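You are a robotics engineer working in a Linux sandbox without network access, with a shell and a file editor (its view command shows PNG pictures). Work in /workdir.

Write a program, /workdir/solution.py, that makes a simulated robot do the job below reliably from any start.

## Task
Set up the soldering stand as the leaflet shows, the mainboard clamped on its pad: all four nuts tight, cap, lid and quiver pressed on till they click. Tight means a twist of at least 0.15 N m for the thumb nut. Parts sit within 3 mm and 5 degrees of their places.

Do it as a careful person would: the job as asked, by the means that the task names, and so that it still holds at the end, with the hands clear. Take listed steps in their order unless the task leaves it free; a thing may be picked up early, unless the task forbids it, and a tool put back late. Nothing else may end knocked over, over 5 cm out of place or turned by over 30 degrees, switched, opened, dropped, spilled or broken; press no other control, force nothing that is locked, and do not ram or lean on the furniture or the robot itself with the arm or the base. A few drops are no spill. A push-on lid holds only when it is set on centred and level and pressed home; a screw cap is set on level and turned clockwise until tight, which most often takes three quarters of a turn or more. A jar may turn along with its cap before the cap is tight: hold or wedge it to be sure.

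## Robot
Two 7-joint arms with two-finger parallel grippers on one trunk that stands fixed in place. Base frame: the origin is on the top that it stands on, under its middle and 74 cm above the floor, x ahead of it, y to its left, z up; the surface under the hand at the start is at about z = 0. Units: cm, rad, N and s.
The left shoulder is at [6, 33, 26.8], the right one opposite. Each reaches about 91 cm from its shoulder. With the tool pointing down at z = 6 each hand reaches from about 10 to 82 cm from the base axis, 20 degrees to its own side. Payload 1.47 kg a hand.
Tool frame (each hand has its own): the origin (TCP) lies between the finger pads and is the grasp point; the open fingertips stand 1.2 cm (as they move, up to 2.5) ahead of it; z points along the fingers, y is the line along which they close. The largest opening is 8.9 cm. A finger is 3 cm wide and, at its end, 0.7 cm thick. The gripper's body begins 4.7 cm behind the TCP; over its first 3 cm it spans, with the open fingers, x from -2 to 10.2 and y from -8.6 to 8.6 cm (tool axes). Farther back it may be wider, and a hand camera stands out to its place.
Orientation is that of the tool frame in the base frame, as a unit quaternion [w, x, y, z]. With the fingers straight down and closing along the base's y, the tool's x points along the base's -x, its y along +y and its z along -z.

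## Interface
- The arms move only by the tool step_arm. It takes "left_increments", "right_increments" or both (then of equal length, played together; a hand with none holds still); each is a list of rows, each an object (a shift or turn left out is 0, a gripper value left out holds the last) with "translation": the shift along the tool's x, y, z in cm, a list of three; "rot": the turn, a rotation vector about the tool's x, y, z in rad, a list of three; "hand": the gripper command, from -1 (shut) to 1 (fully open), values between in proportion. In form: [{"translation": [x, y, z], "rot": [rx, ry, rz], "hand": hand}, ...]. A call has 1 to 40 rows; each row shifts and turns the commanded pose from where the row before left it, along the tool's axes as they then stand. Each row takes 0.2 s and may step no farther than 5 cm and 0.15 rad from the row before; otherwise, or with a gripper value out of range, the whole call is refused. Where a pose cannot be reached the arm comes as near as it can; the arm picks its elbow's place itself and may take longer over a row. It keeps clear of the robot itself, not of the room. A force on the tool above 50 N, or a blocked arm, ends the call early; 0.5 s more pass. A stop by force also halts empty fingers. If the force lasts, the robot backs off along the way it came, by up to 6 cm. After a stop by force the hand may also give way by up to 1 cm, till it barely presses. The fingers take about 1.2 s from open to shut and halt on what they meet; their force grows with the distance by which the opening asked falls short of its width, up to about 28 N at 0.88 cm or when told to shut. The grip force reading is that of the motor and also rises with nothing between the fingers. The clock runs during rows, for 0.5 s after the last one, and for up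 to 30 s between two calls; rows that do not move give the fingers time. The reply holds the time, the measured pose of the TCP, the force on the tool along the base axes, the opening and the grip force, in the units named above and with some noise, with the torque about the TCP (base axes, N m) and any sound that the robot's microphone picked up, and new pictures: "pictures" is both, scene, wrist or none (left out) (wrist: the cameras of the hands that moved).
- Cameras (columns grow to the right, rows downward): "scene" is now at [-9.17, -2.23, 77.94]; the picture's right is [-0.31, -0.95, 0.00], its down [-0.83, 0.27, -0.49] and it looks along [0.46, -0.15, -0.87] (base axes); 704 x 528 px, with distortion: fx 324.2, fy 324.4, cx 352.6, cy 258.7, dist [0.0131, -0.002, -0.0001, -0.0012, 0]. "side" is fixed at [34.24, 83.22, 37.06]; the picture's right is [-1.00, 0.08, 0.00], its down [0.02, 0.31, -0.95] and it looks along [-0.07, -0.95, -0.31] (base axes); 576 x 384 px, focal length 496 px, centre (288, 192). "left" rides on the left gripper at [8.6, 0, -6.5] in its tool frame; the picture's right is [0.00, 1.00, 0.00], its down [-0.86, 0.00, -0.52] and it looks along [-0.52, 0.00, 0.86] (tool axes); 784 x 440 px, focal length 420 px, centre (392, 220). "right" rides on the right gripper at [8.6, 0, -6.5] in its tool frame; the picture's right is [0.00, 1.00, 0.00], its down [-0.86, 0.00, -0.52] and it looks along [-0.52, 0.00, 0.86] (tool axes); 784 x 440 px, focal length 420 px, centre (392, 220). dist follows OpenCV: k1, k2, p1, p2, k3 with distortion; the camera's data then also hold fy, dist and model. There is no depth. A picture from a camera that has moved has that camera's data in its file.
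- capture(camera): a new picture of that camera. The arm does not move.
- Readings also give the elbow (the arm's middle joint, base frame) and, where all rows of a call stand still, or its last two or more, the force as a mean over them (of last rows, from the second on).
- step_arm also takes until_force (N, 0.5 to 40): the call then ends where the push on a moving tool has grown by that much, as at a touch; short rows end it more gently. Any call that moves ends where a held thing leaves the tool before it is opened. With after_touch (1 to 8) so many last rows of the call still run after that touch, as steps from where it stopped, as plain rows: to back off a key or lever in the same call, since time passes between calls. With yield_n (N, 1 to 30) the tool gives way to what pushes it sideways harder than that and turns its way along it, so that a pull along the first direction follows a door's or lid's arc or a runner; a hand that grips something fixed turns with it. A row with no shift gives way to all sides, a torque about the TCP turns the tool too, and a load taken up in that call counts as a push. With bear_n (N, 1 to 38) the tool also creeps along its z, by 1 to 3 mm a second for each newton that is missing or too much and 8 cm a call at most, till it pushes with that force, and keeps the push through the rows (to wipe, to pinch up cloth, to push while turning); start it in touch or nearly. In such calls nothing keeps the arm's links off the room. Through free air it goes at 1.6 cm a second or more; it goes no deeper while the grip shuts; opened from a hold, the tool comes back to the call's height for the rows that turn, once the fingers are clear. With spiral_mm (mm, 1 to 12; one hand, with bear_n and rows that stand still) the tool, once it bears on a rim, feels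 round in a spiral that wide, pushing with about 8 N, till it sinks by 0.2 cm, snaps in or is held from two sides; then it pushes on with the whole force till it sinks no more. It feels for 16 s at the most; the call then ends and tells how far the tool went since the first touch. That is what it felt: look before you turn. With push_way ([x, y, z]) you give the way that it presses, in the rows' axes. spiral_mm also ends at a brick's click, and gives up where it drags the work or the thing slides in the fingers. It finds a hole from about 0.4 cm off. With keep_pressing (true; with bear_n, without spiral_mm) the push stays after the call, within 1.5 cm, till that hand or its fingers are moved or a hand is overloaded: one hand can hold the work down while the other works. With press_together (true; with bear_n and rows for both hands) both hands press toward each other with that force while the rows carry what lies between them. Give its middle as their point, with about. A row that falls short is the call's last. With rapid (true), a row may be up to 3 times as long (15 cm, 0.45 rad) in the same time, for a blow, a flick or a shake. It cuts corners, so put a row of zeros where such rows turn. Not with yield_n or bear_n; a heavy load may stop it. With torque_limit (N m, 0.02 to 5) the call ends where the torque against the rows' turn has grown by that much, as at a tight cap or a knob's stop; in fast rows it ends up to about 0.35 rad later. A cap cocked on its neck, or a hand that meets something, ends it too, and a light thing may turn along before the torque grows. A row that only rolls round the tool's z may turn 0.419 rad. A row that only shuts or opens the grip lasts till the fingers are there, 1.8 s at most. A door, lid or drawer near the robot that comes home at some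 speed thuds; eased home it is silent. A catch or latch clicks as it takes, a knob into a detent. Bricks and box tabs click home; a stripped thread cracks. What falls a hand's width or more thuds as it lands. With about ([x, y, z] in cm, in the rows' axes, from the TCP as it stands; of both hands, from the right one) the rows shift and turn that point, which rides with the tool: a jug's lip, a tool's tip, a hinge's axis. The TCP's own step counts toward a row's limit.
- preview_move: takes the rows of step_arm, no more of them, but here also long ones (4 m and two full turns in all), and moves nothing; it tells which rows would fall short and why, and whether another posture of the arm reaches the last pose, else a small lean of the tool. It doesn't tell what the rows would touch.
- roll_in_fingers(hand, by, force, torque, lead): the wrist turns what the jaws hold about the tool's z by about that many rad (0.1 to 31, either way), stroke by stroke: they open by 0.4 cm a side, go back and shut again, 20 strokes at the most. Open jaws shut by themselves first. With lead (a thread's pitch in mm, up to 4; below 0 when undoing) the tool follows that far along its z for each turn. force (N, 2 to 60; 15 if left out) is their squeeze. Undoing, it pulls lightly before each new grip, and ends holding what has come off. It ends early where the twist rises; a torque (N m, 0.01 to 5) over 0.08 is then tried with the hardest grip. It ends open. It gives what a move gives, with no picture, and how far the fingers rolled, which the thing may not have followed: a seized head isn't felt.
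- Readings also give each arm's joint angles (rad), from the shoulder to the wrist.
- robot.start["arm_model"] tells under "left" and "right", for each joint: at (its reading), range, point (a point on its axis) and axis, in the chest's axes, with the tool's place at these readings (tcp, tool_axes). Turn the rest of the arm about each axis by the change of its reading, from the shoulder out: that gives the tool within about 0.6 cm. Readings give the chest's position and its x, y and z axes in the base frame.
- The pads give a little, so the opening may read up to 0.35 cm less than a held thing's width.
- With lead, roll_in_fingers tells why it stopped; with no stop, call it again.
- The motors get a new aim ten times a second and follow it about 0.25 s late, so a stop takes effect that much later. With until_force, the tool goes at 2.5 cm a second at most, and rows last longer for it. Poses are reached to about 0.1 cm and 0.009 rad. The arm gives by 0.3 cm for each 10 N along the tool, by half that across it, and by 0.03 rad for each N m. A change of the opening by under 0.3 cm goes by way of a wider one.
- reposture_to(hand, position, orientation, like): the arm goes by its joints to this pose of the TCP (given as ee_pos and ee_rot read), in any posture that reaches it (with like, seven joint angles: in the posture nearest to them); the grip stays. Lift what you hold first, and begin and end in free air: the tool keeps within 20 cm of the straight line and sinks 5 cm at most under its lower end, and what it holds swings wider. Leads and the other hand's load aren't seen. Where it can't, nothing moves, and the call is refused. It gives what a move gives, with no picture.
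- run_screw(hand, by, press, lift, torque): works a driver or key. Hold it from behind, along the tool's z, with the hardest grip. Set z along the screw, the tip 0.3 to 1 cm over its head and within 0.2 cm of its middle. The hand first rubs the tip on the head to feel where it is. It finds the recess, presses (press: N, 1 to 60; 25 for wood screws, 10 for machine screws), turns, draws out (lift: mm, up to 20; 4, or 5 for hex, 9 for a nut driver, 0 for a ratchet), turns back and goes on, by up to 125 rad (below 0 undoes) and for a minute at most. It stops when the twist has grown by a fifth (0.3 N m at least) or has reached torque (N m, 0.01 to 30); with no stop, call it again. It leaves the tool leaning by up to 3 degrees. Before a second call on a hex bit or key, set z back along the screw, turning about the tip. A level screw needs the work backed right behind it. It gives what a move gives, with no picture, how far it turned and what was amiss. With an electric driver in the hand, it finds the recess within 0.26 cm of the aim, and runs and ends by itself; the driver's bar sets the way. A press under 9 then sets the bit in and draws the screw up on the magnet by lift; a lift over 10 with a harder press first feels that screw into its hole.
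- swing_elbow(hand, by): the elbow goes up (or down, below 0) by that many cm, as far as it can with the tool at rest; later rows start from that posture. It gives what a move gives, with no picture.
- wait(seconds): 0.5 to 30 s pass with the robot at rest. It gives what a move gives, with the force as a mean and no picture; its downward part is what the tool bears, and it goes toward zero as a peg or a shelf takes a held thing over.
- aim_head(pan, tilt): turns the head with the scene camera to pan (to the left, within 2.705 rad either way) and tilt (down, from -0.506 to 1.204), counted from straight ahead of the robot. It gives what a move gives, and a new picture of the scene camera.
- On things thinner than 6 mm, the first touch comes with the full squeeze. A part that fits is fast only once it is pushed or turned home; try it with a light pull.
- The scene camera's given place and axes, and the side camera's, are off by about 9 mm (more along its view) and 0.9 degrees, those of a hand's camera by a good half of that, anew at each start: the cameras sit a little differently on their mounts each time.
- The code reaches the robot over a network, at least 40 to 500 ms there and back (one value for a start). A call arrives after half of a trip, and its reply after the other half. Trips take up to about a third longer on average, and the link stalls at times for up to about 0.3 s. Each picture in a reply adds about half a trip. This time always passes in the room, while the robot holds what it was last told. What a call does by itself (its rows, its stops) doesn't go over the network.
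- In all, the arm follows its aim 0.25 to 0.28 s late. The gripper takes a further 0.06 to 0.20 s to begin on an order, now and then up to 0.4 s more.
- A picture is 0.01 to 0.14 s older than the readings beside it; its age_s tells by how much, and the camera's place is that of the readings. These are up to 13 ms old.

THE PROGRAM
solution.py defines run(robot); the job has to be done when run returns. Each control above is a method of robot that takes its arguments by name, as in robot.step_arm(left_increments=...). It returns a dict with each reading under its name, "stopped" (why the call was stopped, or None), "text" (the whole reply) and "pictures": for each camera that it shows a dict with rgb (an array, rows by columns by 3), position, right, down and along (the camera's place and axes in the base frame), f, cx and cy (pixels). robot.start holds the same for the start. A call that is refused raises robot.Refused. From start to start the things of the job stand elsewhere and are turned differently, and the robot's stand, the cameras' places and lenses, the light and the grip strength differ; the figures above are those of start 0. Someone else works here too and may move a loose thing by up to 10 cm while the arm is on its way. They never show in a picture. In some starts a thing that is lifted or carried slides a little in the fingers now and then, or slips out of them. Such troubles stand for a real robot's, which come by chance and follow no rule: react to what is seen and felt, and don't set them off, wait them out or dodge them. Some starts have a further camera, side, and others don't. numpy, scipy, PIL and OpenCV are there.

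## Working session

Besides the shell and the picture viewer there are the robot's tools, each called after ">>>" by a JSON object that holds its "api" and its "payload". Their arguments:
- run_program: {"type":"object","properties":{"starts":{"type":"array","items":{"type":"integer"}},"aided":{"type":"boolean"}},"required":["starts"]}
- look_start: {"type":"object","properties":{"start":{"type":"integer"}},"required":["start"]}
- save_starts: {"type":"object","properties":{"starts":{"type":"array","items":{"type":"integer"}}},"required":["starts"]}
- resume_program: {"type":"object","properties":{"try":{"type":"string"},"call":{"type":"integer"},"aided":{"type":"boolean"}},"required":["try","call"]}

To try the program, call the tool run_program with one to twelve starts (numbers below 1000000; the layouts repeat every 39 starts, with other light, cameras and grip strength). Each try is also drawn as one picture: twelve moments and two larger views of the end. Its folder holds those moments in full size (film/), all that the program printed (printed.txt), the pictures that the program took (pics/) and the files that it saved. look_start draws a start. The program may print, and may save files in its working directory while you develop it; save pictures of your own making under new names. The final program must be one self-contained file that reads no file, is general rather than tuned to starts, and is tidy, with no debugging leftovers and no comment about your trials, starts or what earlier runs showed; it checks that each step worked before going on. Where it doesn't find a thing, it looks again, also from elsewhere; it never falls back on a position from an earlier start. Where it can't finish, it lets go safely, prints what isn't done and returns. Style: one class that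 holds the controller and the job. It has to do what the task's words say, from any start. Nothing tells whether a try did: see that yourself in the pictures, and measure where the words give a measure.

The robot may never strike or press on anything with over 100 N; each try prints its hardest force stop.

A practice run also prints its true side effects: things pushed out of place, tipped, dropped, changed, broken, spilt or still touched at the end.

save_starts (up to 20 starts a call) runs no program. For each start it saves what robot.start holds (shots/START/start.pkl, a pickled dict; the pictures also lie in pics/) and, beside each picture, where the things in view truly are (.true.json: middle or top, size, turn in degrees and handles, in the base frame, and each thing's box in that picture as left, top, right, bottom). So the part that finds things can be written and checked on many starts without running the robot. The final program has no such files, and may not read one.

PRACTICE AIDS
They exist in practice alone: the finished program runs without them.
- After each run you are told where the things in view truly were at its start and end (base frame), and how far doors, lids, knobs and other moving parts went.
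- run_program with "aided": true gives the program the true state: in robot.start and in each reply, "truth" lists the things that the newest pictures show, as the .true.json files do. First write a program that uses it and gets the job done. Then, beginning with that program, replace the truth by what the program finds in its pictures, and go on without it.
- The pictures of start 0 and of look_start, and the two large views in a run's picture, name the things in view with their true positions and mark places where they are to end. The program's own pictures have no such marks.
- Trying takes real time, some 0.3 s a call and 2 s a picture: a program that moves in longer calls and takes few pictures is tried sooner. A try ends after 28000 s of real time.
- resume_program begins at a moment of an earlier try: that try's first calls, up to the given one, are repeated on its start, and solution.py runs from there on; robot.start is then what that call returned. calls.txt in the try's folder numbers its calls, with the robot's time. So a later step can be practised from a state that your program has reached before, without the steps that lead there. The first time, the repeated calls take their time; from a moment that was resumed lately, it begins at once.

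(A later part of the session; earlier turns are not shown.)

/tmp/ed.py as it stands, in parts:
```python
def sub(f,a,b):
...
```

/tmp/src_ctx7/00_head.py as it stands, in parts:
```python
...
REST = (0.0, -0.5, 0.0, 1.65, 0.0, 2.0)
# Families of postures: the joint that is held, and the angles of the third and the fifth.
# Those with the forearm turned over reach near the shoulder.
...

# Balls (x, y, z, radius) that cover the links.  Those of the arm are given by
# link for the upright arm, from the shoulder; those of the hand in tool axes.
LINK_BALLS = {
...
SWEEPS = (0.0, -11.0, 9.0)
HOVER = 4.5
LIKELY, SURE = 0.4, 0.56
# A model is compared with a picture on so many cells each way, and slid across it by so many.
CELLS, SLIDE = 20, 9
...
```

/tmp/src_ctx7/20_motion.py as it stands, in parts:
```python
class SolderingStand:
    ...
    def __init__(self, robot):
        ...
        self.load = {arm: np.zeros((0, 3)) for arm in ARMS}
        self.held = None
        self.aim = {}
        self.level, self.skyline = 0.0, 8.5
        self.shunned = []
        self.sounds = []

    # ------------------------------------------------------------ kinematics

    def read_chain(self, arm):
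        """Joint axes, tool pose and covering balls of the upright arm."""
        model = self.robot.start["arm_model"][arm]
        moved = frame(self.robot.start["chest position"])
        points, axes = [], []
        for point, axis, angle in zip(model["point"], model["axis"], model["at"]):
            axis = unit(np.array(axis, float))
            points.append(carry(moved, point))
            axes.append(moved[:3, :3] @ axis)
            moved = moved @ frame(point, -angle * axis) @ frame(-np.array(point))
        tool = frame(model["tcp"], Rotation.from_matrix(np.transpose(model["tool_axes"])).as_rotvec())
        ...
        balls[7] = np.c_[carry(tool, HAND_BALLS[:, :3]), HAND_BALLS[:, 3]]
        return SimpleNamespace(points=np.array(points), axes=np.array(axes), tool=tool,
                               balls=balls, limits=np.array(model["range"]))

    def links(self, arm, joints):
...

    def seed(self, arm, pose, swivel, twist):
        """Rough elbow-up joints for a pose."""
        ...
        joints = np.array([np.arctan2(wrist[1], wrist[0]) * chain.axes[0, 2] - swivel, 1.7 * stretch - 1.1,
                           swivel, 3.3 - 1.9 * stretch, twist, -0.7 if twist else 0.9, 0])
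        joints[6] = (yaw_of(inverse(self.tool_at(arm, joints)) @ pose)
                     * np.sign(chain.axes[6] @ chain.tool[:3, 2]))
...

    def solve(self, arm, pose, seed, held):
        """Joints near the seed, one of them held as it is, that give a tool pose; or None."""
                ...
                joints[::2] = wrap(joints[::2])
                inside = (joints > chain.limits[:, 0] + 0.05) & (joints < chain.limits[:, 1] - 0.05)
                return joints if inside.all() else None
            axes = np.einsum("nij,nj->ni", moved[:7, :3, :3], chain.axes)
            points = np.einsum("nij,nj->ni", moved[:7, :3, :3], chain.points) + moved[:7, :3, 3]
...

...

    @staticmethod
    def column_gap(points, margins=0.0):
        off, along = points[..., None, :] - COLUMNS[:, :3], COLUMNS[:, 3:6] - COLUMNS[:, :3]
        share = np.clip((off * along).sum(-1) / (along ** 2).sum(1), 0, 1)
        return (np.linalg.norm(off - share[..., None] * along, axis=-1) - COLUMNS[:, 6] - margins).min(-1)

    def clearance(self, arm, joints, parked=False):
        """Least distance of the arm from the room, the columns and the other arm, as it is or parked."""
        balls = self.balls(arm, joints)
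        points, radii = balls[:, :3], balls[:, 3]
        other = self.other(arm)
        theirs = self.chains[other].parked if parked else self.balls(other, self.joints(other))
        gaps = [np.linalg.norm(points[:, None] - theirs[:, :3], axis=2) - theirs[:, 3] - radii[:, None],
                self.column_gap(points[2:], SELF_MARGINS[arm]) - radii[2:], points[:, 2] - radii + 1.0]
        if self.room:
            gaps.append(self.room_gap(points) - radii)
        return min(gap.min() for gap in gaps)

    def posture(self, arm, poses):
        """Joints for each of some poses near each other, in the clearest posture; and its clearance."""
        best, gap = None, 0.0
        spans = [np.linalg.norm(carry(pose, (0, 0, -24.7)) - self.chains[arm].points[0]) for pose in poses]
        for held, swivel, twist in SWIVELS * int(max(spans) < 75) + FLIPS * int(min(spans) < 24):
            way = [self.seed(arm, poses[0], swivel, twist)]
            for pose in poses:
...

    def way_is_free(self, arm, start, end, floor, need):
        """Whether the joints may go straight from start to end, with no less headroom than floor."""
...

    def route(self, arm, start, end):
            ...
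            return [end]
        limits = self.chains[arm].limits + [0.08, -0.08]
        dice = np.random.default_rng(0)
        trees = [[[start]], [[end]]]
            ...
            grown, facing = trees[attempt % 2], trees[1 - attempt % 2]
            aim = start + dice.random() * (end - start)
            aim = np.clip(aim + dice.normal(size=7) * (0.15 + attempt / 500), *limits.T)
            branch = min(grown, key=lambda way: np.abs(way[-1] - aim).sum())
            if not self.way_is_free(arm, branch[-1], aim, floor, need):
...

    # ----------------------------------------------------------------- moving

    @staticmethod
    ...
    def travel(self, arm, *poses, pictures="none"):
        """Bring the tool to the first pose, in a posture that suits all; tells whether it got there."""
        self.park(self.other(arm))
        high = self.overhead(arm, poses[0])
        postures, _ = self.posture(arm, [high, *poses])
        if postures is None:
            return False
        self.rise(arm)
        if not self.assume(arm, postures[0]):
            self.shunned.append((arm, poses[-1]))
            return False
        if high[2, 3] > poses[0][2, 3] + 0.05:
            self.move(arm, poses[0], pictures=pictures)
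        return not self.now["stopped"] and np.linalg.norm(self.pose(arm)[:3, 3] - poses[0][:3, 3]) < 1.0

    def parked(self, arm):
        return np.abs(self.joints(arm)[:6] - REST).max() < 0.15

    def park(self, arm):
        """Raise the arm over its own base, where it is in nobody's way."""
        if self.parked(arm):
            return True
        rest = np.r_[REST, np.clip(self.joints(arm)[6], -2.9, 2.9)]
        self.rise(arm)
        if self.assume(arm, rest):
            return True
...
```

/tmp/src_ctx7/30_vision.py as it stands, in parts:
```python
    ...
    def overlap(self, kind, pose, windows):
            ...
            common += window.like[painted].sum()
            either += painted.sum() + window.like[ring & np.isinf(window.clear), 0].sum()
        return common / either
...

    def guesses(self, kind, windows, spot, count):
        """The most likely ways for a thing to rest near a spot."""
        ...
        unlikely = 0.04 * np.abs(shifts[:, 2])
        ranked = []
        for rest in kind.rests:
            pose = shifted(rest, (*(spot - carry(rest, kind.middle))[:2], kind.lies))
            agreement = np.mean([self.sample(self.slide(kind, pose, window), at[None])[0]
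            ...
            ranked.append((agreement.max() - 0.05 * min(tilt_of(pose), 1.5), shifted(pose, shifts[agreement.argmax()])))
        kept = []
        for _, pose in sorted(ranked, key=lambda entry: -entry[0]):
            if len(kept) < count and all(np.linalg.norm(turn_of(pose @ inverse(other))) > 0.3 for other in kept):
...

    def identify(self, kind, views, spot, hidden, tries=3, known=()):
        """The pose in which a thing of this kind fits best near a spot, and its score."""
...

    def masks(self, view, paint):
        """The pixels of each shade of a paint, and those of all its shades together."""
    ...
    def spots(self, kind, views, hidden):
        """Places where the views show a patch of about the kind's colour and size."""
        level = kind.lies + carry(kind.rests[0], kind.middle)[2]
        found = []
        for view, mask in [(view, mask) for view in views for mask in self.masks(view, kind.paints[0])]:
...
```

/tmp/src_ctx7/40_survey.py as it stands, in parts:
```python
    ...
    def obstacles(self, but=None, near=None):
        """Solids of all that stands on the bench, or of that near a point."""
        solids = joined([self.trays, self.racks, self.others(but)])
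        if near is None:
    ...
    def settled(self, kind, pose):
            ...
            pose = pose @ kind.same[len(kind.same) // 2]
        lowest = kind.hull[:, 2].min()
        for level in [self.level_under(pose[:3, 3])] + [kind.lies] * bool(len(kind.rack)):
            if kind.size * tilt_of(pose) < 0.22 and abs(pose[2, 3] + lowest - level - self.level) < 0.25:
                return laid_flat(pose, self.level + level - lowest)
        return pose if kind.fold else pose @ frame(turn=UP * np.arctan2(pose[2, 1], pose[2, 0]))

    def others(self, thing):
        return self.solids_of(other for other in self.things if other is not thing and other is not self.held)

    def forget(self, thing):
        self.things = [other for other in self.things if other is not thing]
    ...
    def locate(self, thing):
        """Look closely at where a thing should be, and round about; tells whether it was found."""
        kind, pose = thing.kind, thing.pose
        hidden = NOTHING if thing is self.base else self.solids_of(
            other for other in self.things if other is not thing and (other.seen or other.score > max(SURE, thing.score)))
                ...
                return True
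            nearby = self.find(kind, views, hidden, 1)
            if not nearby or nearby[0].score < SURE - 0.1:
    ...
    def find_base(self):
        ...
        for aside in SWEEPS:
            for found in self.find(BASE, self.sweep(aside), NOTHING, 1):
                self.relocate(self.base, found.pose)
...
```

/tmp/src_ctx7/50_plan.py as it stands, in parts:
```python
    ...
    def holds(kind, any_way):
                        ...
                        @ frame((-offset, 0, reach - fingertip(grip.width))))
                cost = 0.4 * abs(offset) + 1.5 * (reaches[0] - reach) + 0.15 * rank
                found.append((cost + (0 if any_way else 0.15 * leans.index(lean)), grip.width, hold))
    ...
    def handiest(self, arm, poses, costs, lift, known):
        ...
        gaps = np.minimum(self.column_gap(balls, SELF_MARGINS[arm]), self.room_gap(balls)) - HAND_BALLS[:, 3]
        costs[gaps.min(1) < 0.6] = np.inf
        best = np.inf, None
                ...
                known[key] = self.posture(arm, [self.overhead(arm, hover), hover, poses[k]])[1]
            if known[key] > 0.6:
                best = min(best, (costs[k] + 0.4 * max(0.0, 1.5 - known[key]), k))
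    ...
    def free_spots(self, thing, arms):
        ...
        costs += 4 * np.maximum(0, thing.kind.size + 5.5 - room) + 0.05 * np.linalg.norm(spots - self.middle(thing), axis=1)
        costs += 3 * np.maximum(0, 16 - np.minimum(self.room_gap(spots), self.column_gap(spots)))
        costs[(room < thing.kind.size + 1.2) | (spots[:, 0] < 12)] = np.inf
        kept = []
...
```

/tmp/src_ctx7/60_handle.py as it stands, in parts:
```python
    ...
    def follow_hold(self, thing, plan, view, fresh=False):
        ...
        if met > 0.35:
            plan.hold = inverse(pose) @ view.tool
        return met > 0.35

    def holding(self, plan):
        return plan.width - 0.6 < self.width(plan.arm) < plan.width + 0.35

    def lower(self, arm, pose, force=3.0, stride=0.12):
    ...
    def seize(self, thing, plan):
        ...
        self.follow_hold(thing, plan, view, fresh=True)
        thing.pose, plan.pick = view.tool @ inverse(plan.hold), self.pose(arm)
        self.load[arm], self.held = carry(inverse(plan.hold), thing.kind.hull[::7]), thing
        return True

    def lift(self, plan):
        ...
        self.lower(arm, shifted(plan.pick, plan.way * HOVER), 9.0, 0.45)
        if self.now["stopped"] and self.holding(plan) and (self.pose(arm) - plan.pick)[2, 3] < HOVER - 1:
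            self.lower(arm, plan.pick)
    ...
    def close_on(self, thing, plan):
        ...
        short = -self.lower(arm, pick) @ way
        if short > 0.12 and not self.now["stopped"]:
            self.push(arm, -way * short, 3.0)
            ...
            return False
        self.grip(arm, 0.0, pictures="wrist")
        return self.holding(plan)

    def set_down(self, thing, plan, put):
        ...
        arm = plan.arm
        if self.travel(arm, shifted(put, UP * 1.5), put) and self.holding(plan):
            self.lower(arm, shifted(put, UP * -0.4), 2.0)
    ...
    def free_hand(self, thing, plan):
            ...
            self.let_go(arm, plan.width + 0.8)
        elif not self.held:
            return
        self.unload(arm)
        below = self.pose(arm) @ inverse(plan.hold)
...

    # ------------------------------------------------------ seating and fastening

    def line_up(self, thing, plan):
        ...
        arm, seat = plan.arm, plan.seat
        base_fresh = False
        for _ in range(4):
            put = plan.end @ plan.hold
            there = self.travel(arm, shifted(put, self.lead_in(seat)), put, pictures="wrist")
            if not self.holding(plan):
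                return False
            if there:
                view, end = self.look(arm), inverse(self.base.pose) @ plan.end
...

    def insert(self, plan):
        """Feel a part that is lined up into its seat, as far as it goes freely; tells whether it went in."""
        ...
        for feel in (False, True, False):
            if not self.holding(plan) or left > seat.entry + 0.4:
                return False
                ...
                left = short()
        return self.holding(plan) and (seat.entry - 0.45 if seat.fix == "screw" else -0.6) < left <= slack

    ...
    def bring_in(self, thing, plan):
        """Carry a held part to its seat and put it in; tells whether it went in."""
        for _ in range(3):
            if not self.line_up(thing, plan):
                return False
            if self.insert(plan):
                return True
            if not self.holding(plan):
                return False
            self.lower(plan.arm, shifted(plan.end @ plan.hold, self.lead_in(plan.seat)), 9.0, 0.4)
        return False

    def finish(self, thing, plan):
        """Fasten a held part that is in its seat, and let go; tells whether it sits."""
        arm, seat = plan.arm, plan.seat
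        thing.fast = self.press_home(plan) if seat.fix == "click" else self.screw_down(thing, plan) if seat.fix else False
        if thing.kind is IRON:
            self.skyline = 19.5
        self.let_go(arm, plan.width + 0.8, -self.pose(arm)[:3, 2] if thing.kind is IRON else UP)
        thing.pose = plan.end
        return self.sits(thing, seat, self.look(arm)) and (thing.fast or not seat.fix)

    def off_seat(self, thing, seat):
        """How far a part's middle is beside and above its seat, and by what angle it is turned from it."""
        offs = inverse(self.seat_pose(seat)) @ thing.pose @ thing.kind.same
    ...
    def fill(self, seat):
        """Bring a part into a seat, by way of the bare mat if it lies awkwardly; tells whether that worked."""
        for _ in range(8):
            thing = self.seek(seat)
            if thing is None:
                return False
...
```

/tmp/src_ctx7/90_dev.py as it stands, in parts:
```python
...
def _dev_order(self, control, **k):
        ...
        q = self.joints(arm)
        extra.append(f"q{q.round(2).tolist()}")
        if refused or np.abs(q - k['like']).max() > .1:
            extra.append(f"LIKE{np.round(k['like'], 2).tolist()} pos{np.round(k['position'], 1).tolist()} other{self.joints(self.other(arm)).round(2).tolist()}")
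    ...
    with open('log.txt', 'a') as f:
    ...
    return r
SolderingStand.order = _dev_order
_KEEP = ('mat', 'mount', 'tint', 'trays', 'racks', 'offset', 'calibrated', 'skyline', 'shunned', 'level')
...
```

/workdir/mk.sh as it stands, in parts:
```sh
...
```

```bash
cd /workdir/tools; cat > z2.py <<'E'
from vis import *
s=stand(20)
for arm in ARMS:
  ch=s.chains[arm];print(arm,ch.limits.T)
  for R in (17,18,19,20,22):
   for z in (3,7,14):
    a=np.radians(30)*(1 if arm=='right' else -1)
    P=hand_down((6+R*np.cos(a),ch.points[0,1]+R*np.sin(a),z),a)
    out=[]
    for held,q2,sw in [(2,None,0),(2,None,1.),(1,-1.1,1.3),(1,-1.45,1.3),(1,-1.45,-1.3)]:
        sd=s.seed(arm,P,sw,0)
        if held==1:
            sd[1]=q2;sd[3]=3.0;sd[4]=sw;sd[5]=1.2
            sd[6]=0;sd[6]=yaw_of(inverse(s.tool_at(arm,sd))@P)*np.sign(ch.axes[6]@ch.tool[:3,2])
        L=ch.limits.copy();ch.limits[3,1]+=.04
        q=s.solve(arm,P,sd,held);ch.limits[:]=L
        out.append('-' if q is None else f"{q.round(2).tolist()} c{s.clearance(arm,q,True):.1f}")
    print(R,z,' | '.join(out))
  break
E
python3 z2.py
```

```text
left [[-3.05 -2.02 -3.05 -0.05 -3.05 -1.66 -3.05]
 [ 3.05  2.06  3.05  3.16  3.05  3.11  3.05]]
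17 3 - | - | - | - | -
17 7 - | - | - | - | -
17 14 - | - | - | [-0.17, -1.45, 0.69, 3.05, 0.69, 1.52, 2.51] c-1.9 | [1.21, -1.45, -0.69, 3.05, -0.69, 1.52, -2.51] c-1.9
18 3 - | - | - | [-0.26, -1.45, 1.45, 3.15, 1.45, 1.45, 2.35] c-1.0 | [1.31, -1.45, -1.45, 3.15, -1.45, 1.45, -2.35] c-1.0
18 7 - | - | - | [-0.24, -1.45, 1.15, 3.13, 1.15, 1.46, 2.4] c-1.0 | [1.28, -1.45, -1.15, 3.13, -1.15, 1.46, -2.4] c-1.0
18 14 - | - | - | [-0.26, -1.45, 0.77, 3.01, 0.76, 1.54, 2.44] c-0.9 | [1.31, -1.45, -0.77, 3.01, -0.76, 1.54, -2.44] c-0.9
19 3 - | - | [-0.26, -1.1, 1.32, 3.12, 1.31, 1.11, 2.38] c-0.0 | [-0.34, -1.45, 1.47, 3.11, 1.46, 1.45, 2.32] c-0.0 | [1.38, -1.45, -1.47, 3.11, -1.46, 1.45, -2.32] c-0.0
19 7 - | [-0.14, -1.16, 1.0, 3.12, 0.99, 1.17, 2.5] c-0.0 | [-0.09, -1.1, 0.94, 3.13, 0.93, 1.11, 2.54] c-0.0 | [-0.32, -1.45, 1.19, 3.09, 1.19, 1.47, 2.35] c-0.0 | [1.36, -1.45, -1.19, 3.09, -1.19, 1.47, -2.35] c-0.0
19 14 - | - | [0.23, -1.1, 0.33, 3.04, 0.32, 1.19, 2.88] c0.0 | [-0.35, -1.45, 0.83, 2.98, 0.83, 1.56, 2.39] c0.0 | [1.39, -1.45, -0.83, 2.98, -0.82, 1.56, -2.39] c0.0
20 3 - | [-0.09, -0.68, 1.0, 3.13, 0.98, 0.69, 2.55] c0.4 | [-0.34, -1.1, 1.35, 3.08, 1.32, 1.11, 2.34] c1.0 | [-0.4, -1.45, 1.48, 3.07, 1.47, 1.46, 2.29] c1.0 | [1.45, -1.45, -1.48, 3.07, -1.47, 1.46, -2.29] c1.0
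20 7 - | [-0.17, -1.07, 1.0, 3.09, 0.98, 1.1, 2.49] c1.0 | [-0.19, -1.1, 1.02, 3.09, 1.0, 1.13, 2.48] c1.0 | [-0.39, -1.45, 1.23, 3.05, 1.22, 1.48, 2.32] c1.0 | [1.43, -1.45, -1.23, 3.05, -1.22, 1.48, -2.32] c1.0
20 14 - | - | [0.03, -1.1, 0.53, 3.01, 0.5, 1.22, 2.72] c1.0 | [-0.42, -1.45, 0.88, 2.95, 0.88, 1.57, 2.35] c1.0 | [1.46, -1.45, -0.88, 2.95, -0.87, 1.57, -2.35] c1.0
22 3 - | [-0.17, -0.56, 1.0, 3.06, 0.9, 0.61, 2.57] c2.2 | [-0.47, -1.1, 1.41, 3.01, 1.34, 1.13, 2.3] c2.3 | [-0.52, -1.45, 1.5, 2.99, 1.48, 1.46, 2.25] c0.4 | [1.57, -1.45, -1.5, 2.99, -1.48, 1.46, -2.25] c3.0
22 7 - | [-0.23, -0.92, 1.0, 3.03, 0.93, 0.99, 2.51] c3.0 | [-0.35, -1.1, 1.14, 3.01, 1.08, 1.16, 2.4] c3.0 | [-0.51, -1.45, 1.28, 2.98, 1.26, 1.5, 2.27] c0.9 | [1.55, -1.45, -1.28, 2.98, -1.26, 1.5, -2.27] c3.0
22 14 - | [-0.64, -1.59, 1.0, 2.87, 1.02, 1.74, 2.21] c-1.1 | [-0.2, -1.1, 0.74, 2.93, 0.69, 1.26, 2.57] c3.0 | [-0.54, -1.45, 0.96, 2.89, 0.95, 1.6, 2.29] c1.3 | [1.58, -1.45, -0.96, 2.89, -0.95, 1.6, -2.29] c3.0
```

```bash
cd /workdir; cat tools/drops.py; python3 tools/drops.py 013 | cut -c1-260; grep -h "left the\|slipp\|no longer" runs/013_*/log.txt | head -3 | cut -c1-420
```

```text
import re,sys,glob
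for d in sorted(glob.glob(f'/workdir/runs/{sys.argv[1]}_start*')):
    seats=[(float(m[1]),m[2]) for m in re.finditer(r'([\d.]+) #\d+ ===== (.*)',open(d+'/printed.txt').read())]
    t0=None;tot=0;out=[];n=0
    for l in open(d+'/log.txt'):
        m=re.match(r'#(\d+) t([\d.]+) (\w+) (\w) n\d+ (\S+) .*-> (\[.*?\]) F.* w([\d.]+) g([\d.]+)',l);t=float(m[2]);w=float(m[7]);g=float(m[8])
        if t0 is None and 'lower<lift' in m[5]: t0=t;w0=w;n+=1;arm=m[4]
        elif t0 is not None and m[4]==arm:
            if 'left the tool' in l or w<w0-.6:
                out.append(f"{[s for a,s in seats if a<=t][-1]} #{m[1]} +{t-t0:.0f}s {m[5][:14]} {m[6]}");tot+=t-t0;t0=None
            elif 'let_go' in m[5] or 'roll' in m[3]: tot+=t-t0;t0=None
    print(d[-7:],'lifts',n,'carry s',round(tot),'drops',len(out));print(*['    '+o for o in out[:12]],sep='\n')
start40 lifts 43 carry s 3412 drops 2
    0 pad #69 +2s rise<views_fro [27.54, 42.87, 14.1]
    16 pot #759 +3s swing<swing<as [23.82, -21.85, 14.66]
start46 lifts 46 carry s 7637 drops 0

start52 lifts 17 carry s 706 drops 3
    0 pad #73 +11s swing<assume<t [37.37, 4.29, 24.77]
    1 mainboard #474 +62s swing<assume<t [37.23, -8.68, 25.32]
    3 spacer #794 +2s rise<views_fro [49.25, 1.36, 7.48]
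start59 lifts 33 carry s 1420 drops 0

start60 lifts 9 carry s 104 drops 1
    0 pad #71 +4s swing<swing<sw [41.02, 50.64, 19.4]
start64 lifts 47 carry s 817 drops 0

start67 lifts 19 carry s 403 drops 1
    0 pad #118 +114s swing<assume<p [32.6, 32.38, 51.05]
start71 lifts 27 carry s 5824 drops 0

#68 t169.5 step_arm l n11 lower<lift<attempt<fill<run< {'until_force': 9.0} -> [27.62, 42.95, 4.33] F[0.3, -0.4, 0.8] w1.84 g1.5 | row 6 (left hand): the held thing left the tool | 
#346 t817.6 step_arm l n1 grip<close_on<seize<attempt< {} -> [48.8, 25.6, 4.22] F[-0.1, 0.2, 0.2] w0.0 g16.7 | row 1 (left hand): the held thing left the tool | 
#360 t850.7 step_arm l n1 grip<close_on<seize<attempt< {} -> [44.14, 25.6, 4.19] F[-0.7, 0.3, 1.0] w0.0 g19.2 | row 1 (left hand): the held thing left the tool | 
```

```bash
cd /workdir/tools; cat > z3.py <<'E'
from ed import *
# ---- postures
between('00_head.py',"# Families of postures","\n# Balls (x, y",'''# Families of postures, by the angle of the third joint.  To reach near the shoulder the
# upper arm also leans back by a given angle, and the elbow folds out to the side.
SWIVELS = [(angle, None) for angle in (0.0, 0.5, -0.5, 1.0, -1.0)]
FOLDS = [(angle, back) for back in (-1.1, -1.45) for angle in (1.3, -1.3)]
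''')
sub('00_head.py',"HOVER = 4.5\n","HOVER = 4.5\nCARRY_HEIGHTS = (4.4, 5.8, 7.2, 9.0)\n")
f='20_motion.py'
sub(f,"""        self.held = None
""","""        self.held = self.grasp = None
        self.base_checked = False
""")
sub(f,"""        return SimpleNamespace(points=np.array(points), axes=np.array(axes), tool=tool,
                               balls=balls, limits=np.array(model["range"]))
""","""        limits = np.array(model["range"]) + [0.05, -0.05]
        # The elbow may fold all the way; the wrist never bends back, toward the bench.
        limits[3, 1], limits[5, 0] = limits[3, 1] + 0.04, 0.1
        return SimpleNamespace(points=np.array(points), axes=np.array(axes), tool=tool, balls=balls, limits=limits)
""")
sub(f,"def seed(self, arm, pose, swivel, twist):","def seed(self, arm, pose, swivel, back):")
sub(f,"""                           swivel, 3.3 - 1.9 * stretch, twist, -0.7 if twist else 0.9, 0])
""","""                           swivel, 3.3 - 1.9 * stretch, 0, 0.9, 0])
        if back:
            joints[[1, 3, 4, 5]] = back, 3.0, swivel, 1.2
""")
sub(f,"def solve(self, arm, pose, seed, held):","def solve(self, arm, pose, seed, held=2):")
sub(f,"""                inside = (joints > chain.limits[:, 0] + 0.05) & (joints < chain.limits[:, 1] - 0.05)
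                return joints if inside.all() else None
""","""                return joints if ((joints > chain.limits[:, 0]) & (joints < chain.limits[:, 1])).all() else None
""")
between(f,'        """Least distance of the arm from the room, the columns',"    def way_is_free",'''        """Least distance of the arm from the room, the things and the other arm, as it is or parked."""
        balls = self.balls(arm, joints)
        points, radii = balls[:, :3], balls[:, 3]
        other = self.other(arm)
        theirs = self.chains[other].parked if parked else self.balls(other, self.joints(other))
        gaps = [np.linalg.norm(points[:, None] - theirs[:, :3], axis=2) - theirs[:, 3] - radii[:, None],
                self.column_gap(points[2:], SELF_MARGINS[arm]) - radii[2:],
                points[:, 2] - radii + np.where(radii < 5, 1.0, -0.5)]
        if self.room:
            gaps.append(self.room_gap(points) - radii)
        low = (radii > 4.4) & (points[:, 2] - radii < self.skyline + 2)
        if low.any():
            gaps.append(distance_to(self.obstacles(), points[low]) - radii[low])
        return min(gap.min() for gap in gaps)

    def posture(self, arm, poses):
        """Joints for each of some poses near each other, in the clearest posture; and its clearance."""
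        best, gap = None, 0.0
        spans = [np.linalg.norm(carry(pose, (0, 0, -24.7)) - self.chains[arm].points[0]) for pose in poses]
        for swivel, back in SWIVELS * int(max(spans) < 75) + FOLDS * int(min(spans) < 24):
            way = [self.seed(arm, poses[0], swivel, back)]
            for pose in poses:
                way.append(self.solve(arm, pose, way[-1], 1 if back else 2))
                if way[-1] is None or (len(way) > 2 and np.abs(way[-1] - way[-2]).max() > 2.2):
                    break
            else:
                least = min(self.clearance(arm, joints, parked=True) for joints in way[1:])
                if least > gap + (0 if best is None else 0.7):
                    best, gap = way[1:], least
                if gap > 1.5:
                    break
        return best, gap

    def underside(self, arm, pose):
        """The height of the lowest point of the fingers and their load."""
        return pose[2, 3] + (self.load[arm] @ pose[2, :3]).min(initial=-2.8)

    def headroom(self, arm, pose):
        """How far the tool and its load are above the height at which they pass over everything."""
        return self.underside(arm, pose) - self.skyline - 2.7

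''')
sub(f,"""        limits = self.chains[arm].limits + [0.08, -0.08]
""","")
sub(f,"""            aim = start + dice.random() * (end - start)
            aim = np.clip(aim + dice.normal(size=7) * (0.15 + attempt / 500), *limits.T)
""","""            detour = dice.normal(size=7) * (0.15 + attempt / 600) * [1, 1, 0.3, 1, 0, 0.3, 1]
            detour[5] -= detour[1] + detour[3]
            aim = np.clip(start + dice.random() * (end - start) + detour, *self.chains[arm].limits.T)
""")
sub(f,"""    # ----------------------------------------------------------------- moving
""",'''    def level_legs(self, arm, start, end):
        """Postures to pass from start to end, so that the load neither sags nor rises on the way."""
        middle = (start + end) / 2
        sag = np.dot([self.underside(arm, self.tool_at(arm, q)) for q in (start, middle, end)], [0.5, -1, 0.5])
        if -1.5 < sag < 0.7 or np.abs(end - start).max() < 0.2:
            return [end]
        middle = self.solve(arm, shifted(self.tool_at(arm, middle), UP * sag), middle)
        return [end] if middle is None else self.level_legs(arm, start, middle) + self.level_legs(arm, middle, end)

    def passes_over(self, arm, start, end, solids):
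        """Whether the hand and its load clear some solids, and any flat thing, on a straight way by the joints."""
        tools = np.array([self.tool_at(arm, q) for q in np.linspace(start, end, 3 + int(50 * np.abs(end - start).max()))])
        points = np.vstack([hand_points(self.width(arm)), self.load[arm]])
        points = points @ tools[:, :3, :3].transpose(0, 2, 1) + tools[:, None, :3, 3]
        points = points[points[..., 2] < self.skyline + 2]
        return points[:, 2].min(initial=9) > 3.4 and distance_to(solids, points).min(initial=9) > 1.3

    def low_route(self, arm, poses):
        """The lowest free way for a load to above the first of some poses: the poses at its ends, and its legs."""
        quivers = [thing for thing in self.things if thing.kind is QUIVER]
        solids = joined([self.obstacles()] + [solid(*thing.pose[:2, 3], 0, 7.3, 5.0) for thing in quivers
                                              if thing is not self.held and not thing.seat])
        for height in CARRY_HEIGHTS if quivers else ():
            first, last = (shifted(pose, UP * max(0.0, height - self.underside(arm, pose)))
                           for pose in (self.pose(arm), poses[0]))
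            start, (postures, _) = self.solve(arm, first, self.joints(arm)), self.posture(arm, [last, *poses])
            if start is None or postures is None:
                continue
            way = [start, *self.level_legs(arm, start, postures[0])]
            need = min(1.0, *(self.clearance(arm, q) - 0.3 for q in (start, way[-1])))
            if all(self.way_is_free(arm, *leg, -np.inf, need) and self.passes_over(arm, *leg, solids)
                   for leg in zip(way, way[1:])):
                return first, last, way[1:]
        return None

    # ----------------------------------------------------------------- moving
''')
sub(f,"""            self.aim = {}
        return self.now

    def rows(""",'''            self.aim = {}
        if self.held and ("left the tool" in (self.now["stopped"] or "")
                          or self.width(self.grasp.arm) < self.grasp.width - 0.6):
            self.note_fall()
        return self.now

    def note_fall(self):
        """Take it that the held part now lies below the hand."""
        thing, arm = self.held, self.grasp.arm
        pose = self.pose(arm) @ inverse(self.grasp.hold)
        hull = carry(pose, thing.kind.hull)
        thing.pose = shifted(pose, UP * (self.ground(hull.mean(0), self.obstacles()) - hull[:, 2].min()))
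        thing.seen, thing.score, thing.misses = False, LIKELY, max(0, thing.misses - 1)
        self.note("FELL", thing.kind.name, thing.pose[:3, 3].round(1), "from", round(hull[:, 2].min(), 1))
        self.unload(arm)

    def rows(''')
between(f,"        self.park(self.other(arm))\n        high =","    def parked(",'''        self.park(self.other(arm))
        held = self.held
        low = held and self.low_route(arm, poses)
        if low:
            first, high, legs = low
            if first[2, 3] > self.pose(arm)[2, 3] + 0.3:
                self.move(arm, first)
            there = self.held and all(self.swing(arm, leg) for leg in legs)
        if not low or (self.held and not there):
            high = self.overhead(arm, poses[0])
            postures, _ = self.posture(arm, [high, *poses])
            if postures is None:
                return False
            self.rise(arm)
            there = self.held is held and self.assume(arm, postures[0])
        if not there:
            self.shunned += [(arm, poses[-1])] * (self.held is held)
            return False
        if high[2, 3] > poses[0][2, 3] + 0.05:
            self.move(arm, poses[0], pictures=pictures)
        return not self.now["stopped"] and np.linalg.norm(self.pose(arm)[:3, 3] - poses[0][:3, 3]) < 1.0

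''')
f='50_plan.py'
sub(f,"costs[gaps.min(1) < 0.6] = np.inf","costs[gaps.min(1) < 0.3] = np.inf")
sub(f,"if known[key] > 0.6:","if known[key] > 0.3:")
sub(f,"cost = 0.4 * abs(offset) + 1.5 * (reaches[0] - reach) + 0.15 * rank","cost = 0.4 * abs(offset) + (1.5 if any_way else 4.5) * (reaches[0] - reach) + 0.15 * rank")
sub(f,"""        costs += 3 * np.maximum(0, 16 - np.minimum(self.room_gap(spots), self.column_gap(spots)))
""","""        apart = np.minimum(self.room_gap(spots), self.column_gap(spots))
        costs += 2 * np.maximum(0, 16 - apart) + np.maximum(0, 26 - apart)
""")
E
python3 z3.py && echo ok
```

```text
ok
```

```bash
cd /workdir/tools; cat > z3.py <<'E'
from ed import *
sub('20_motion.py',"""        self.base_checked = False
""","""        self.base_checked = False
        self.fallen = set()
""")
sub('20_motion.py',"""        self.note("FELL",""","""        self.fallen.add(thing.kind.name)
        self.note("FELL",""")
f='30_vision.py'
between(f,"    def guesses(self","        ranked = []",'''    def ground(self, point, solids):
        """The height of the topmost of some solids under a point, or of the bench."""
        return max(self.level, 30.0 - ray_hits(solids, np.r_[point[:2], 30.0], -UP[None]).min(initial=np.inf))

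    def guesses(self, kind, windows, spot, hidden, count):
        """The most likely ways for a thing to rest near a spot."""
        side = np.arange(-SLIDE + 2, SLIDE - 1) * (kind.size + 0.2) / (CELLS - 4)
        ground = self.ground(spot, hidden)
        floor, lies = (ground, ground) if kind.lies and 0.8 < ground < spot[2] + 0.3 else (0.0, kind.lies)
        levels = np.unique([*np.linspace(floor, floor + 1, 5), lies] if lies else [0.0])
        shifts = np.stack(np.meshgrid(side, side, levels - lies), -1).reshape(-1, 3)
        cells = [(self.pixels(one.view, spot + shifts) - one.centre) / one.cell + SLIDE for one in windows]
        unlikely = 0.04 * np.abs(shifts[:, 2])
''')
sub(f,"(*(spot - carry(rest, kind.middle))[:2], kind.lies))","(*(spot - carry(rest, kind.middle))[:2], lies))")
between(f,"    def identify(self","    def masks(",'''    @staticmethod
    def rocked(kind, pose):
        """A pose brought to the nearest rest, and from there tilted every way, as on the edge of a tray."""
        up = max((pose[:3, :3] @ rest[2, :3] for rest in kind.rests), key=lambda way: way[2])
        middle, angle = carry(pose, kind.middle), min(0.4, 0.55 / kind.size)
        level = frame(turn=unit(np.cross(up, UP)) * np.arccos(min(1.0, up[2]))) @ shifted(pose, -middle)
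        return [frame(middle, turn) @ level for turn in [0 * UP, *angle * spins(6)[:, :3, 0]]]

    def identify(self, kind, views, spot, hidden, known=None):
        """The pose in which a thing of this kind fits best near a spot, and its score.

        The search is more thorough for a thing that is known to be there in some pose.
        """
        windows = self.windows(kind, views, spot, hidden)
        if not windows:
            return frame(spot), 0.0
        guesses = self.guesses(kind, windows, spot, hidden, 3 if known is None else 5) + [known] * (known is not None)
        pose, score = max((self.judge(kind, guess, windows, hidden) for guess in guesses), key=lambda fit: fit[1])
        if known is not None and kind.lies and score > LIKELY:
            fits = [(pose, score)] + [self.judge(kind, guess, windows, hidden) for guess in self.rocked(kind, pose)]
            pose, score = fits[np.argmax([fit[1] - 0.025 * (k > 1) for k, fit in enumerate(fits)])]
        return pose, score

''')
between(f,"        level = kind.lies + carry(kind.rests[0], kind.middle)[2]\n","        kept = []\n        for _, spot in",'''        height = carry(kind.rests[0], kind.middle)[2]
        # A thing that has fallen may lie on the base or the pad.
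        bare = np.isin(hidden["paint"], ("slate", "red")) & (kind.name in self.fallen) & (hidden["paint"] != kind.paints[0])
        found = []
        for view, mask in [(view, mask) for view in views for mask in self.masks(view, kind.paints[0])]:
            for one in joined([view.fingers, hidden[~bare]]):
                outline = self.pixels(view, rims(one[None], 9.0, every=True)[:, 0])
                cv2.fillConvexPoly(mask, cv2.convexHull(np.int32(outline)), 0)
            scale = view.focal / np.linalg.norm(self.camera(view)[2, 3] - kind.lies - height)
            mask = cv2.morphologyEx(mask, cv2.MORPH_CLOSE, np.ones((3, 3)))
            mask = cv2.morphologyEx(mask, cv2.MORPH_OPEN, np.ones((max(2, int(scale * min(0.4, kind.area / 40))),) * 2))
            for contour in cv2.findContours(mask, cv2.RETR_EXTERNAL, cv2.CHAIN_APPROX_SIMPLE)[0]:
                if cv2.contourArea(contour) < 8:
                    continue
                eye, rays = self.rays(view, cv2.convexHull(contour)[:, 0])
                if rays[:, 2].max() > -0.2:
                    continue
                way = rays.mean(0)
                level = height + max(kind.lies, eye[2] + way[2] * ray_hits(hidden[bare], eye, way[None]).min(initial=np.inf))
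                patch = cv2.moments(np.float32(eye + rays * (level - eye[2]) / rays[:, 2:])[:, :2].copy())
                ratio = patch["m00"] / kind.area
                if 0.2 < ratio < 5.0:
                    spot = np.array([patch["m10"] / patch["m00"], patch["m01"] / patch["m00"], level])
                    if self.on_bench(spot, eye):
                        found.append((abs(np.log(ratio)), spot))
''')
sub(f,"""either += painted.sum() + window.like[ring & np.isinf(window.clear), 0].sum()""",
"""open_ring = ring & (window.clear > depth.min() if kind.name in self.fallen else np.isinf(window.clear))
            either += painted.sum() + window.like[open_ring, 0].sum()""")
f='40_survey.py'
sub(f,"self.racks, self.others(but)])","self.racks, self.others(but, self.held)])")
between(f,"        lowest = kind.hull[:, 2].min()\n        for level","        return pose if kind.fold",'''        for level in [self.level_under(pose[:3, 3])] + [kind.lies] * bool(len(kind.rack)):
            flat = laid_flat(pose, self.level + level - kind.hull[:, 2].min())
            rises = (carry(pose, kind.hull) - carry(flat, kind.hull))[:, 2]
            if np.ptp(rises) < 0.34 and abs(rises.mean()) < 0.25:
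                return shifted(flat, (carry(pose, kind.middle) - carry(flat, kind.middle)) * [1, 1, 0])
''')
between(f,"    def others(self","    def forget(",'''    def others(self, *things):
        return self.solids_of(other for other in self.things if all(other is not thing for thing in things))

    def dressed_base(self):
        """The base's kind, with what is seated on it hiding its paint and its edges."""
        worn = placed(self.solids_of(thing for thing in self.things if thing.seat), inverse(self.base.pose))
        worn["paint"], worn["skip"] = "", "S"
        return SimpleNamespace(**dict(vars(BASE), solids=joined([BASE.solids, worn])))

''')
between(f,"        kind, pose = thing.kind, thing.pose\n        hidden = NOTHING if","            nearby = ",'''        kind, pose, hidden = self.dressed_base(), thing.pose, NOTHING
        if thing is not self.base:
            kind, hidden = thing.kind, self.solids_of(other for other in self.things if other is not thing
                                                      and (other.seen or other.score > max(SURE, thing.score)))
        for _ in range(2):
            middle = carry(pose, kind.middle)
            views = self.views_on(middle, thing, max(21.0, 2.2 * kind.size))
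            pose, thing.score = self.identify(kind, views, middle, hidden, known=pose)
            self.note("locate", kind.name, pose[:3, 3].round(2), round(np.degrees(tilt_of(pose))), round(thing.score, 2))
            if thing.score > SURE:
                self.relocate(thing, self.settled(kind, pose))
                thing.seen, own = True, self.solids_of([thing])
                self.things = [other for other in self.things if other is thing or other is self.base or other.seat
                               or (distance_to(own, carry(other.pose, other.kind.cores)) < 0).mean(1).max() < 0.2]
                return True
''')
sub(f,"self.find(BASE, self.sweep(aside), NOTHING, 1):","self.find(self.dressed_base(), self.sweep(aside), NOTHING, 1):")
f='60_handle.py'
sub(f,"""            plan.hold = inverse(pose) @ view.tool
        return met > 0.35

    def holding(self, plan):
        return plan.width - 0.6 < self.width(plan.arm) < plan.width + 0.35
""","""            plan.hold = inverse(pose) @ view.tool
        thing.pose = view.tool @ inverse(plan.hold)
        self.load[plan.arm] = carry(inverse(plan.hold), kind.hull[::3])
        return met > 0.35
""")
sub(f,"""        thing.pose, plan.pick = view.tool @ inverse(plan.hold), self.pose(arm)
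        self.load[arm], self.held = carry(inverse(plan.hold), thing.kind.hull[::7]), thing
""","""        self.held, self.grasp, plan.pick = thing, plan, self.pose(arm)
""")
sub(f,"""        if self.now["stopped"] and self.holding(plan) and (self.pose(arm)""","""        if self.now["stopped"] and self.held and (self.pose(arm)""")
sub(f,"""            return False
        return self.holding(plan)

    def close_on""","""        return bool(self.held)

    def close_on""")
sub(f,"if short > 0.12 and not","if short > 0.06 and not")
sub(f,"""        self.grip(arm, 0.0, pictures="wrist")
        return self.holding(plan)
""","""        self.grip(arm, 0.0, pictures="wrist")
        return plan.width - 0.6 < self.width(arm) < plan.width + 0.35
""")
between(f,"        if self.travel(arm, shifted(put, UP * 1.5), put)","    # ------------------------------------------------------ seating",'''        if self.travel(arm, shifted(put, UP * 1.5), put) and self.held:
            self.lower(arm, shifted(put, UP * -0.4), 2.0)
            self.leave(thing, plan)

    def leave(self, thing, plan):
        if self.held:
            thing.pose = self.pose(plan.arm) @ inverse(plan.hold)
        self.let_go(plan.arm, plan.width + 0.8)

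    def free_hand(self, thing, plan):
        """Put down a part that is still held: where it came from, on the bare mat, or else right below."""
        if not self.held:
            return
        arm, lowest = plan.arm, carry(plan.pick @ inverse(plan.hold), thing.kind.hull)[:, 2].min()
        lowered = shifted(plan.pick, -np.r_[plan.pick[:2, 3], lowest])
        for put in [plan.pick] + [shifted(turn @ lowered, spot) for spot in self.free_spots(thing, [arm]) for turn in spins(4)]:
            if self.held:
                self.set_down(thing, plan, put)
        if self.held:
            self.push(arm, -UP * self.pose(arm)[2, 3], 3.0, 0.4)
            self.leave(thing, plan)

''')
between(f,"        base_fresh = False\n","    def insert(",'''        for _ in range(3):
            put = plan.end @ plan.hold
            there = self.travel(arm, shifted(put, self.lead_in(seat)), put, pictures="wrist")
            view = there and self.look(arm)
            if not self.held:
                return False
            if there:
                end = inverse(self.base.pose) @ plan.end
                if not self.follow_hold(thing, plan, view):
                    return False
                if not self.follow(self.base, view) and not self.base_checked:
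                    self.base.seen = False
                    return False
                plan.end = self.base.pose @ end
                if np.isfinite(self.put_costs(thing, seat, (plan.end @ plan.hold)[None], plan.width, -0.15)[0]):
                    return True
            plan.end = self.best_end(thing, seat, arm, plan.width, plan.hold, -0.15)[1]
            if plan.end is None:
                return False
        return False

''')
sub(f,"if not self.holding(plan) or left > seat.entry + 0.4:","if not self.held or left > seat.entry + 0.4:")
sub(f,"return self.holding(plan) and (seat.entry - 0.45","return bool(self.held) and (seat.entry - 0.45")
sub(f,"""            if not self.holding(plan):
                return False
            self.lower(plan.arm""","""            if not self.held:
                return False
            self.lower(plan.arm""")
sub(f,"""        for _ in range(8):
            thing = self.seek(seat)
""","""        self.base_checked = False
        for _ in range(8):
            if not self.base.seen:
                self.base_checked = self.find_base()
            thing = self.seek(seat) if self.base.seen else None
""")
f='90_dev.py'
sub(f,"""g{r[arm + '_gripper_force']} |""","""g{r[arm + '_gripper_force']} q{self.joints(arm).round(2).tolist()} |""")
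sub(f,"""        extra.append(f"q{q.round(2).tolist()}")
""","")
sub(f,"""    return r
SolderingStand.order""","""    if r['t'] > getattr(self, 'cap', 1e9): raise TimeoutError
    return r
SolderingStand.order""")
sub(f,"'shunned', 'level')","'shunned', 'level', 'fallen')")
sub(f,"setattr(s, k, st.get(k, 0.07))","setattr(s, k, st.get(k, getattr(s, k)))")
E
python3 z3.py && cd .. && grep -n "holding\|tries=" src/*.py; cat > ex4.py <<'E'
def run(robot):
    s=SolderingStand(robot);k=0;G=globals();failed=[]
    try:
        s.cap=s.now['t']+400
        if 'STATE' in G: _restore(s,_pickle.loads(_zlib.decompress(_b64.b64decode(STATE))))
        elif not s.prepare(): s.note('NO BASE');return
        end=s.now['t']+G.get('CAP',2600)
        for k,seat in enumerate(SEATS):
            if any(t.seat is seat for t in s.things) or k<G.get('FIRST',0) or k in G.get('SKIP',()): continue
            if k>G.get('LAST',99): break
            if 8<=k<12 and any(2<=j<8 for j in failed): continue
            _dump(s,f'state{k}.pkl'); s.tag=f'{k} {seat.kind.name}'; s.note('=====',s.tag)
            s.cap=min(end,s.now['t']+(600 if seat.fix=='screw' else 400))
            if not s.fill(seat): s.note('FAILED',s.tag); failed.append(k)
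            if len(failed)>1: break
        _dump(s,f'state{k+1}.pkl');s.cap=s.now['t']+400
        if not G.get('NOINSPECT'): s.tag='inspect';s.note('===== inspect');s.inspect()
        for a in ARMS: s.park(a)
        s.note('RESULT undone',[x.kind.name for x in s.empty_seats()],'failed',failed)
    except TimeoutError: s.note('RESULT TIME CAP at',getattr(s,'tag',''),'failed',failed)
    finally: print(' '*3000)
E
./mk.sh ex4.py; cd tools; time python3 t_plan.py 20 28 30 32
```

```text
20 [ 28. -37.] -90 25s 
   pad@[19.  3.] t0 r c2.1 sl[10, 10] 0s
   spacer@[ 15. -33.] t0 r c2.8 sl[30, 30] DETOUR off[1.4 0.  2.7] to[ 12. -84.] tilt0 14s
   spacer@[ 16. -39.] t0 r c2.9 sl[20, 20] 2s
   spacer@[ 24. -13.] t83 NONE 5s
   nut@[ 39. -25.] t17 l c3.3 sl[17, 0] 0s
   nut@[40.  7.] t18 r c2.5 sl[18, 0] 0s
   nut@[32. -6.] t20 r c1.9 sl[20, 0] 0s
   iron@[ 17. -76.] t90 r c2.0 sl[48, 17] 0s
28 [ 23. -23.] -90 49s 
   pad@[37. 19.] t0 l c2.3 sl[10, 10] 0s
   spacer@[40. -4.] t14 r c1.9 sl[14, 0] 1s
   spacer@[24. -5.] t88 l c3.9 sl[68, 10] DETOUR off[-0.9  0.   2.7] to[47. 14.] tilt10 10s
   spacer@[47. 14.] t0 l c1.5 sl[10, 10] 2s
   spacer@[20.  6.] t88 l c4.9 sl[68, 20] 0s
   nut@[  2. -11.] t0 NONE 15s
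   nut@[10. 20.] t17 r c1.9 sl[13, 10] DETOUR off[-0.1  0.   2.9] to[ 48. -64.] tilt0 5s
   tin@[  4. -18.] t90 NONE 4s
   cap@[  7. -17.] t92 NONE 6s
   wiper@[ 36. -15.] t0 l c3.2 sl[10, 10] 1s
   iron@[ 24. -61.] t90 r c2.0 sl[48, 17] 0s
30 [27. -7.] -90 25s 
   nut@[ 7. 20.] t0 r c1.6 sl[10, 10] DETOUR off[0.1 0.  2.9] to[ 44. -55.] tilt0 5s
   tin@[41.  6.] t87 l c2.7 sl[17, 70] DETOUR off[-1.9  0.   2.2] to[54. 32.] tilt0 16s
   reel@[ 18. -39.] t0 r c1.9 sl[20, 20] 1s
   cap@[ 17. -32.] t0 r c4.3 sl[20, 20] 0s
   iron@[ 29. -42.] t90 r c3.9 sl[21, 50] 0s
32 [ 33. -32.] -90 33s 
   spacer@[51.  3.] t87 l c6.2 sl[15, 70] DETOUR off[-1.3  0.   2.4] to[34. 11.] tilt20 4s
   spacer@[ 32. -15.] t89 r c4.1 sl[71, 10] DETOUR off[-0.9  0.   2.7] to[ 12. -69.] tilt10 9s
   nut@[ 16. -24.] t0 l c1.4 sl[10, 10] DETOUR off[0.1 0.  2.9] to[34. 11.] tilt0 9s
   tin@[ 15. -51.] t89 r c2.5 sl[69, 20] DETOUR off[0.4 0.  2.9] to[ 12. -74.] tilt0 7s
   quiver@[ 19. -30.] t0 r c3.5 sl[20, 20] 1s
   iron@[ 30. -66.] t90 r c2.0 sl[48, 17] 0s
real	2m12.326s
user	2m1.176s
sys	0m10.738s
```

```bash
cd /workdir
./mk.sh ex4.py "" "SKIP=range(2,12);CAP=900"
```

```text
(no output)
```

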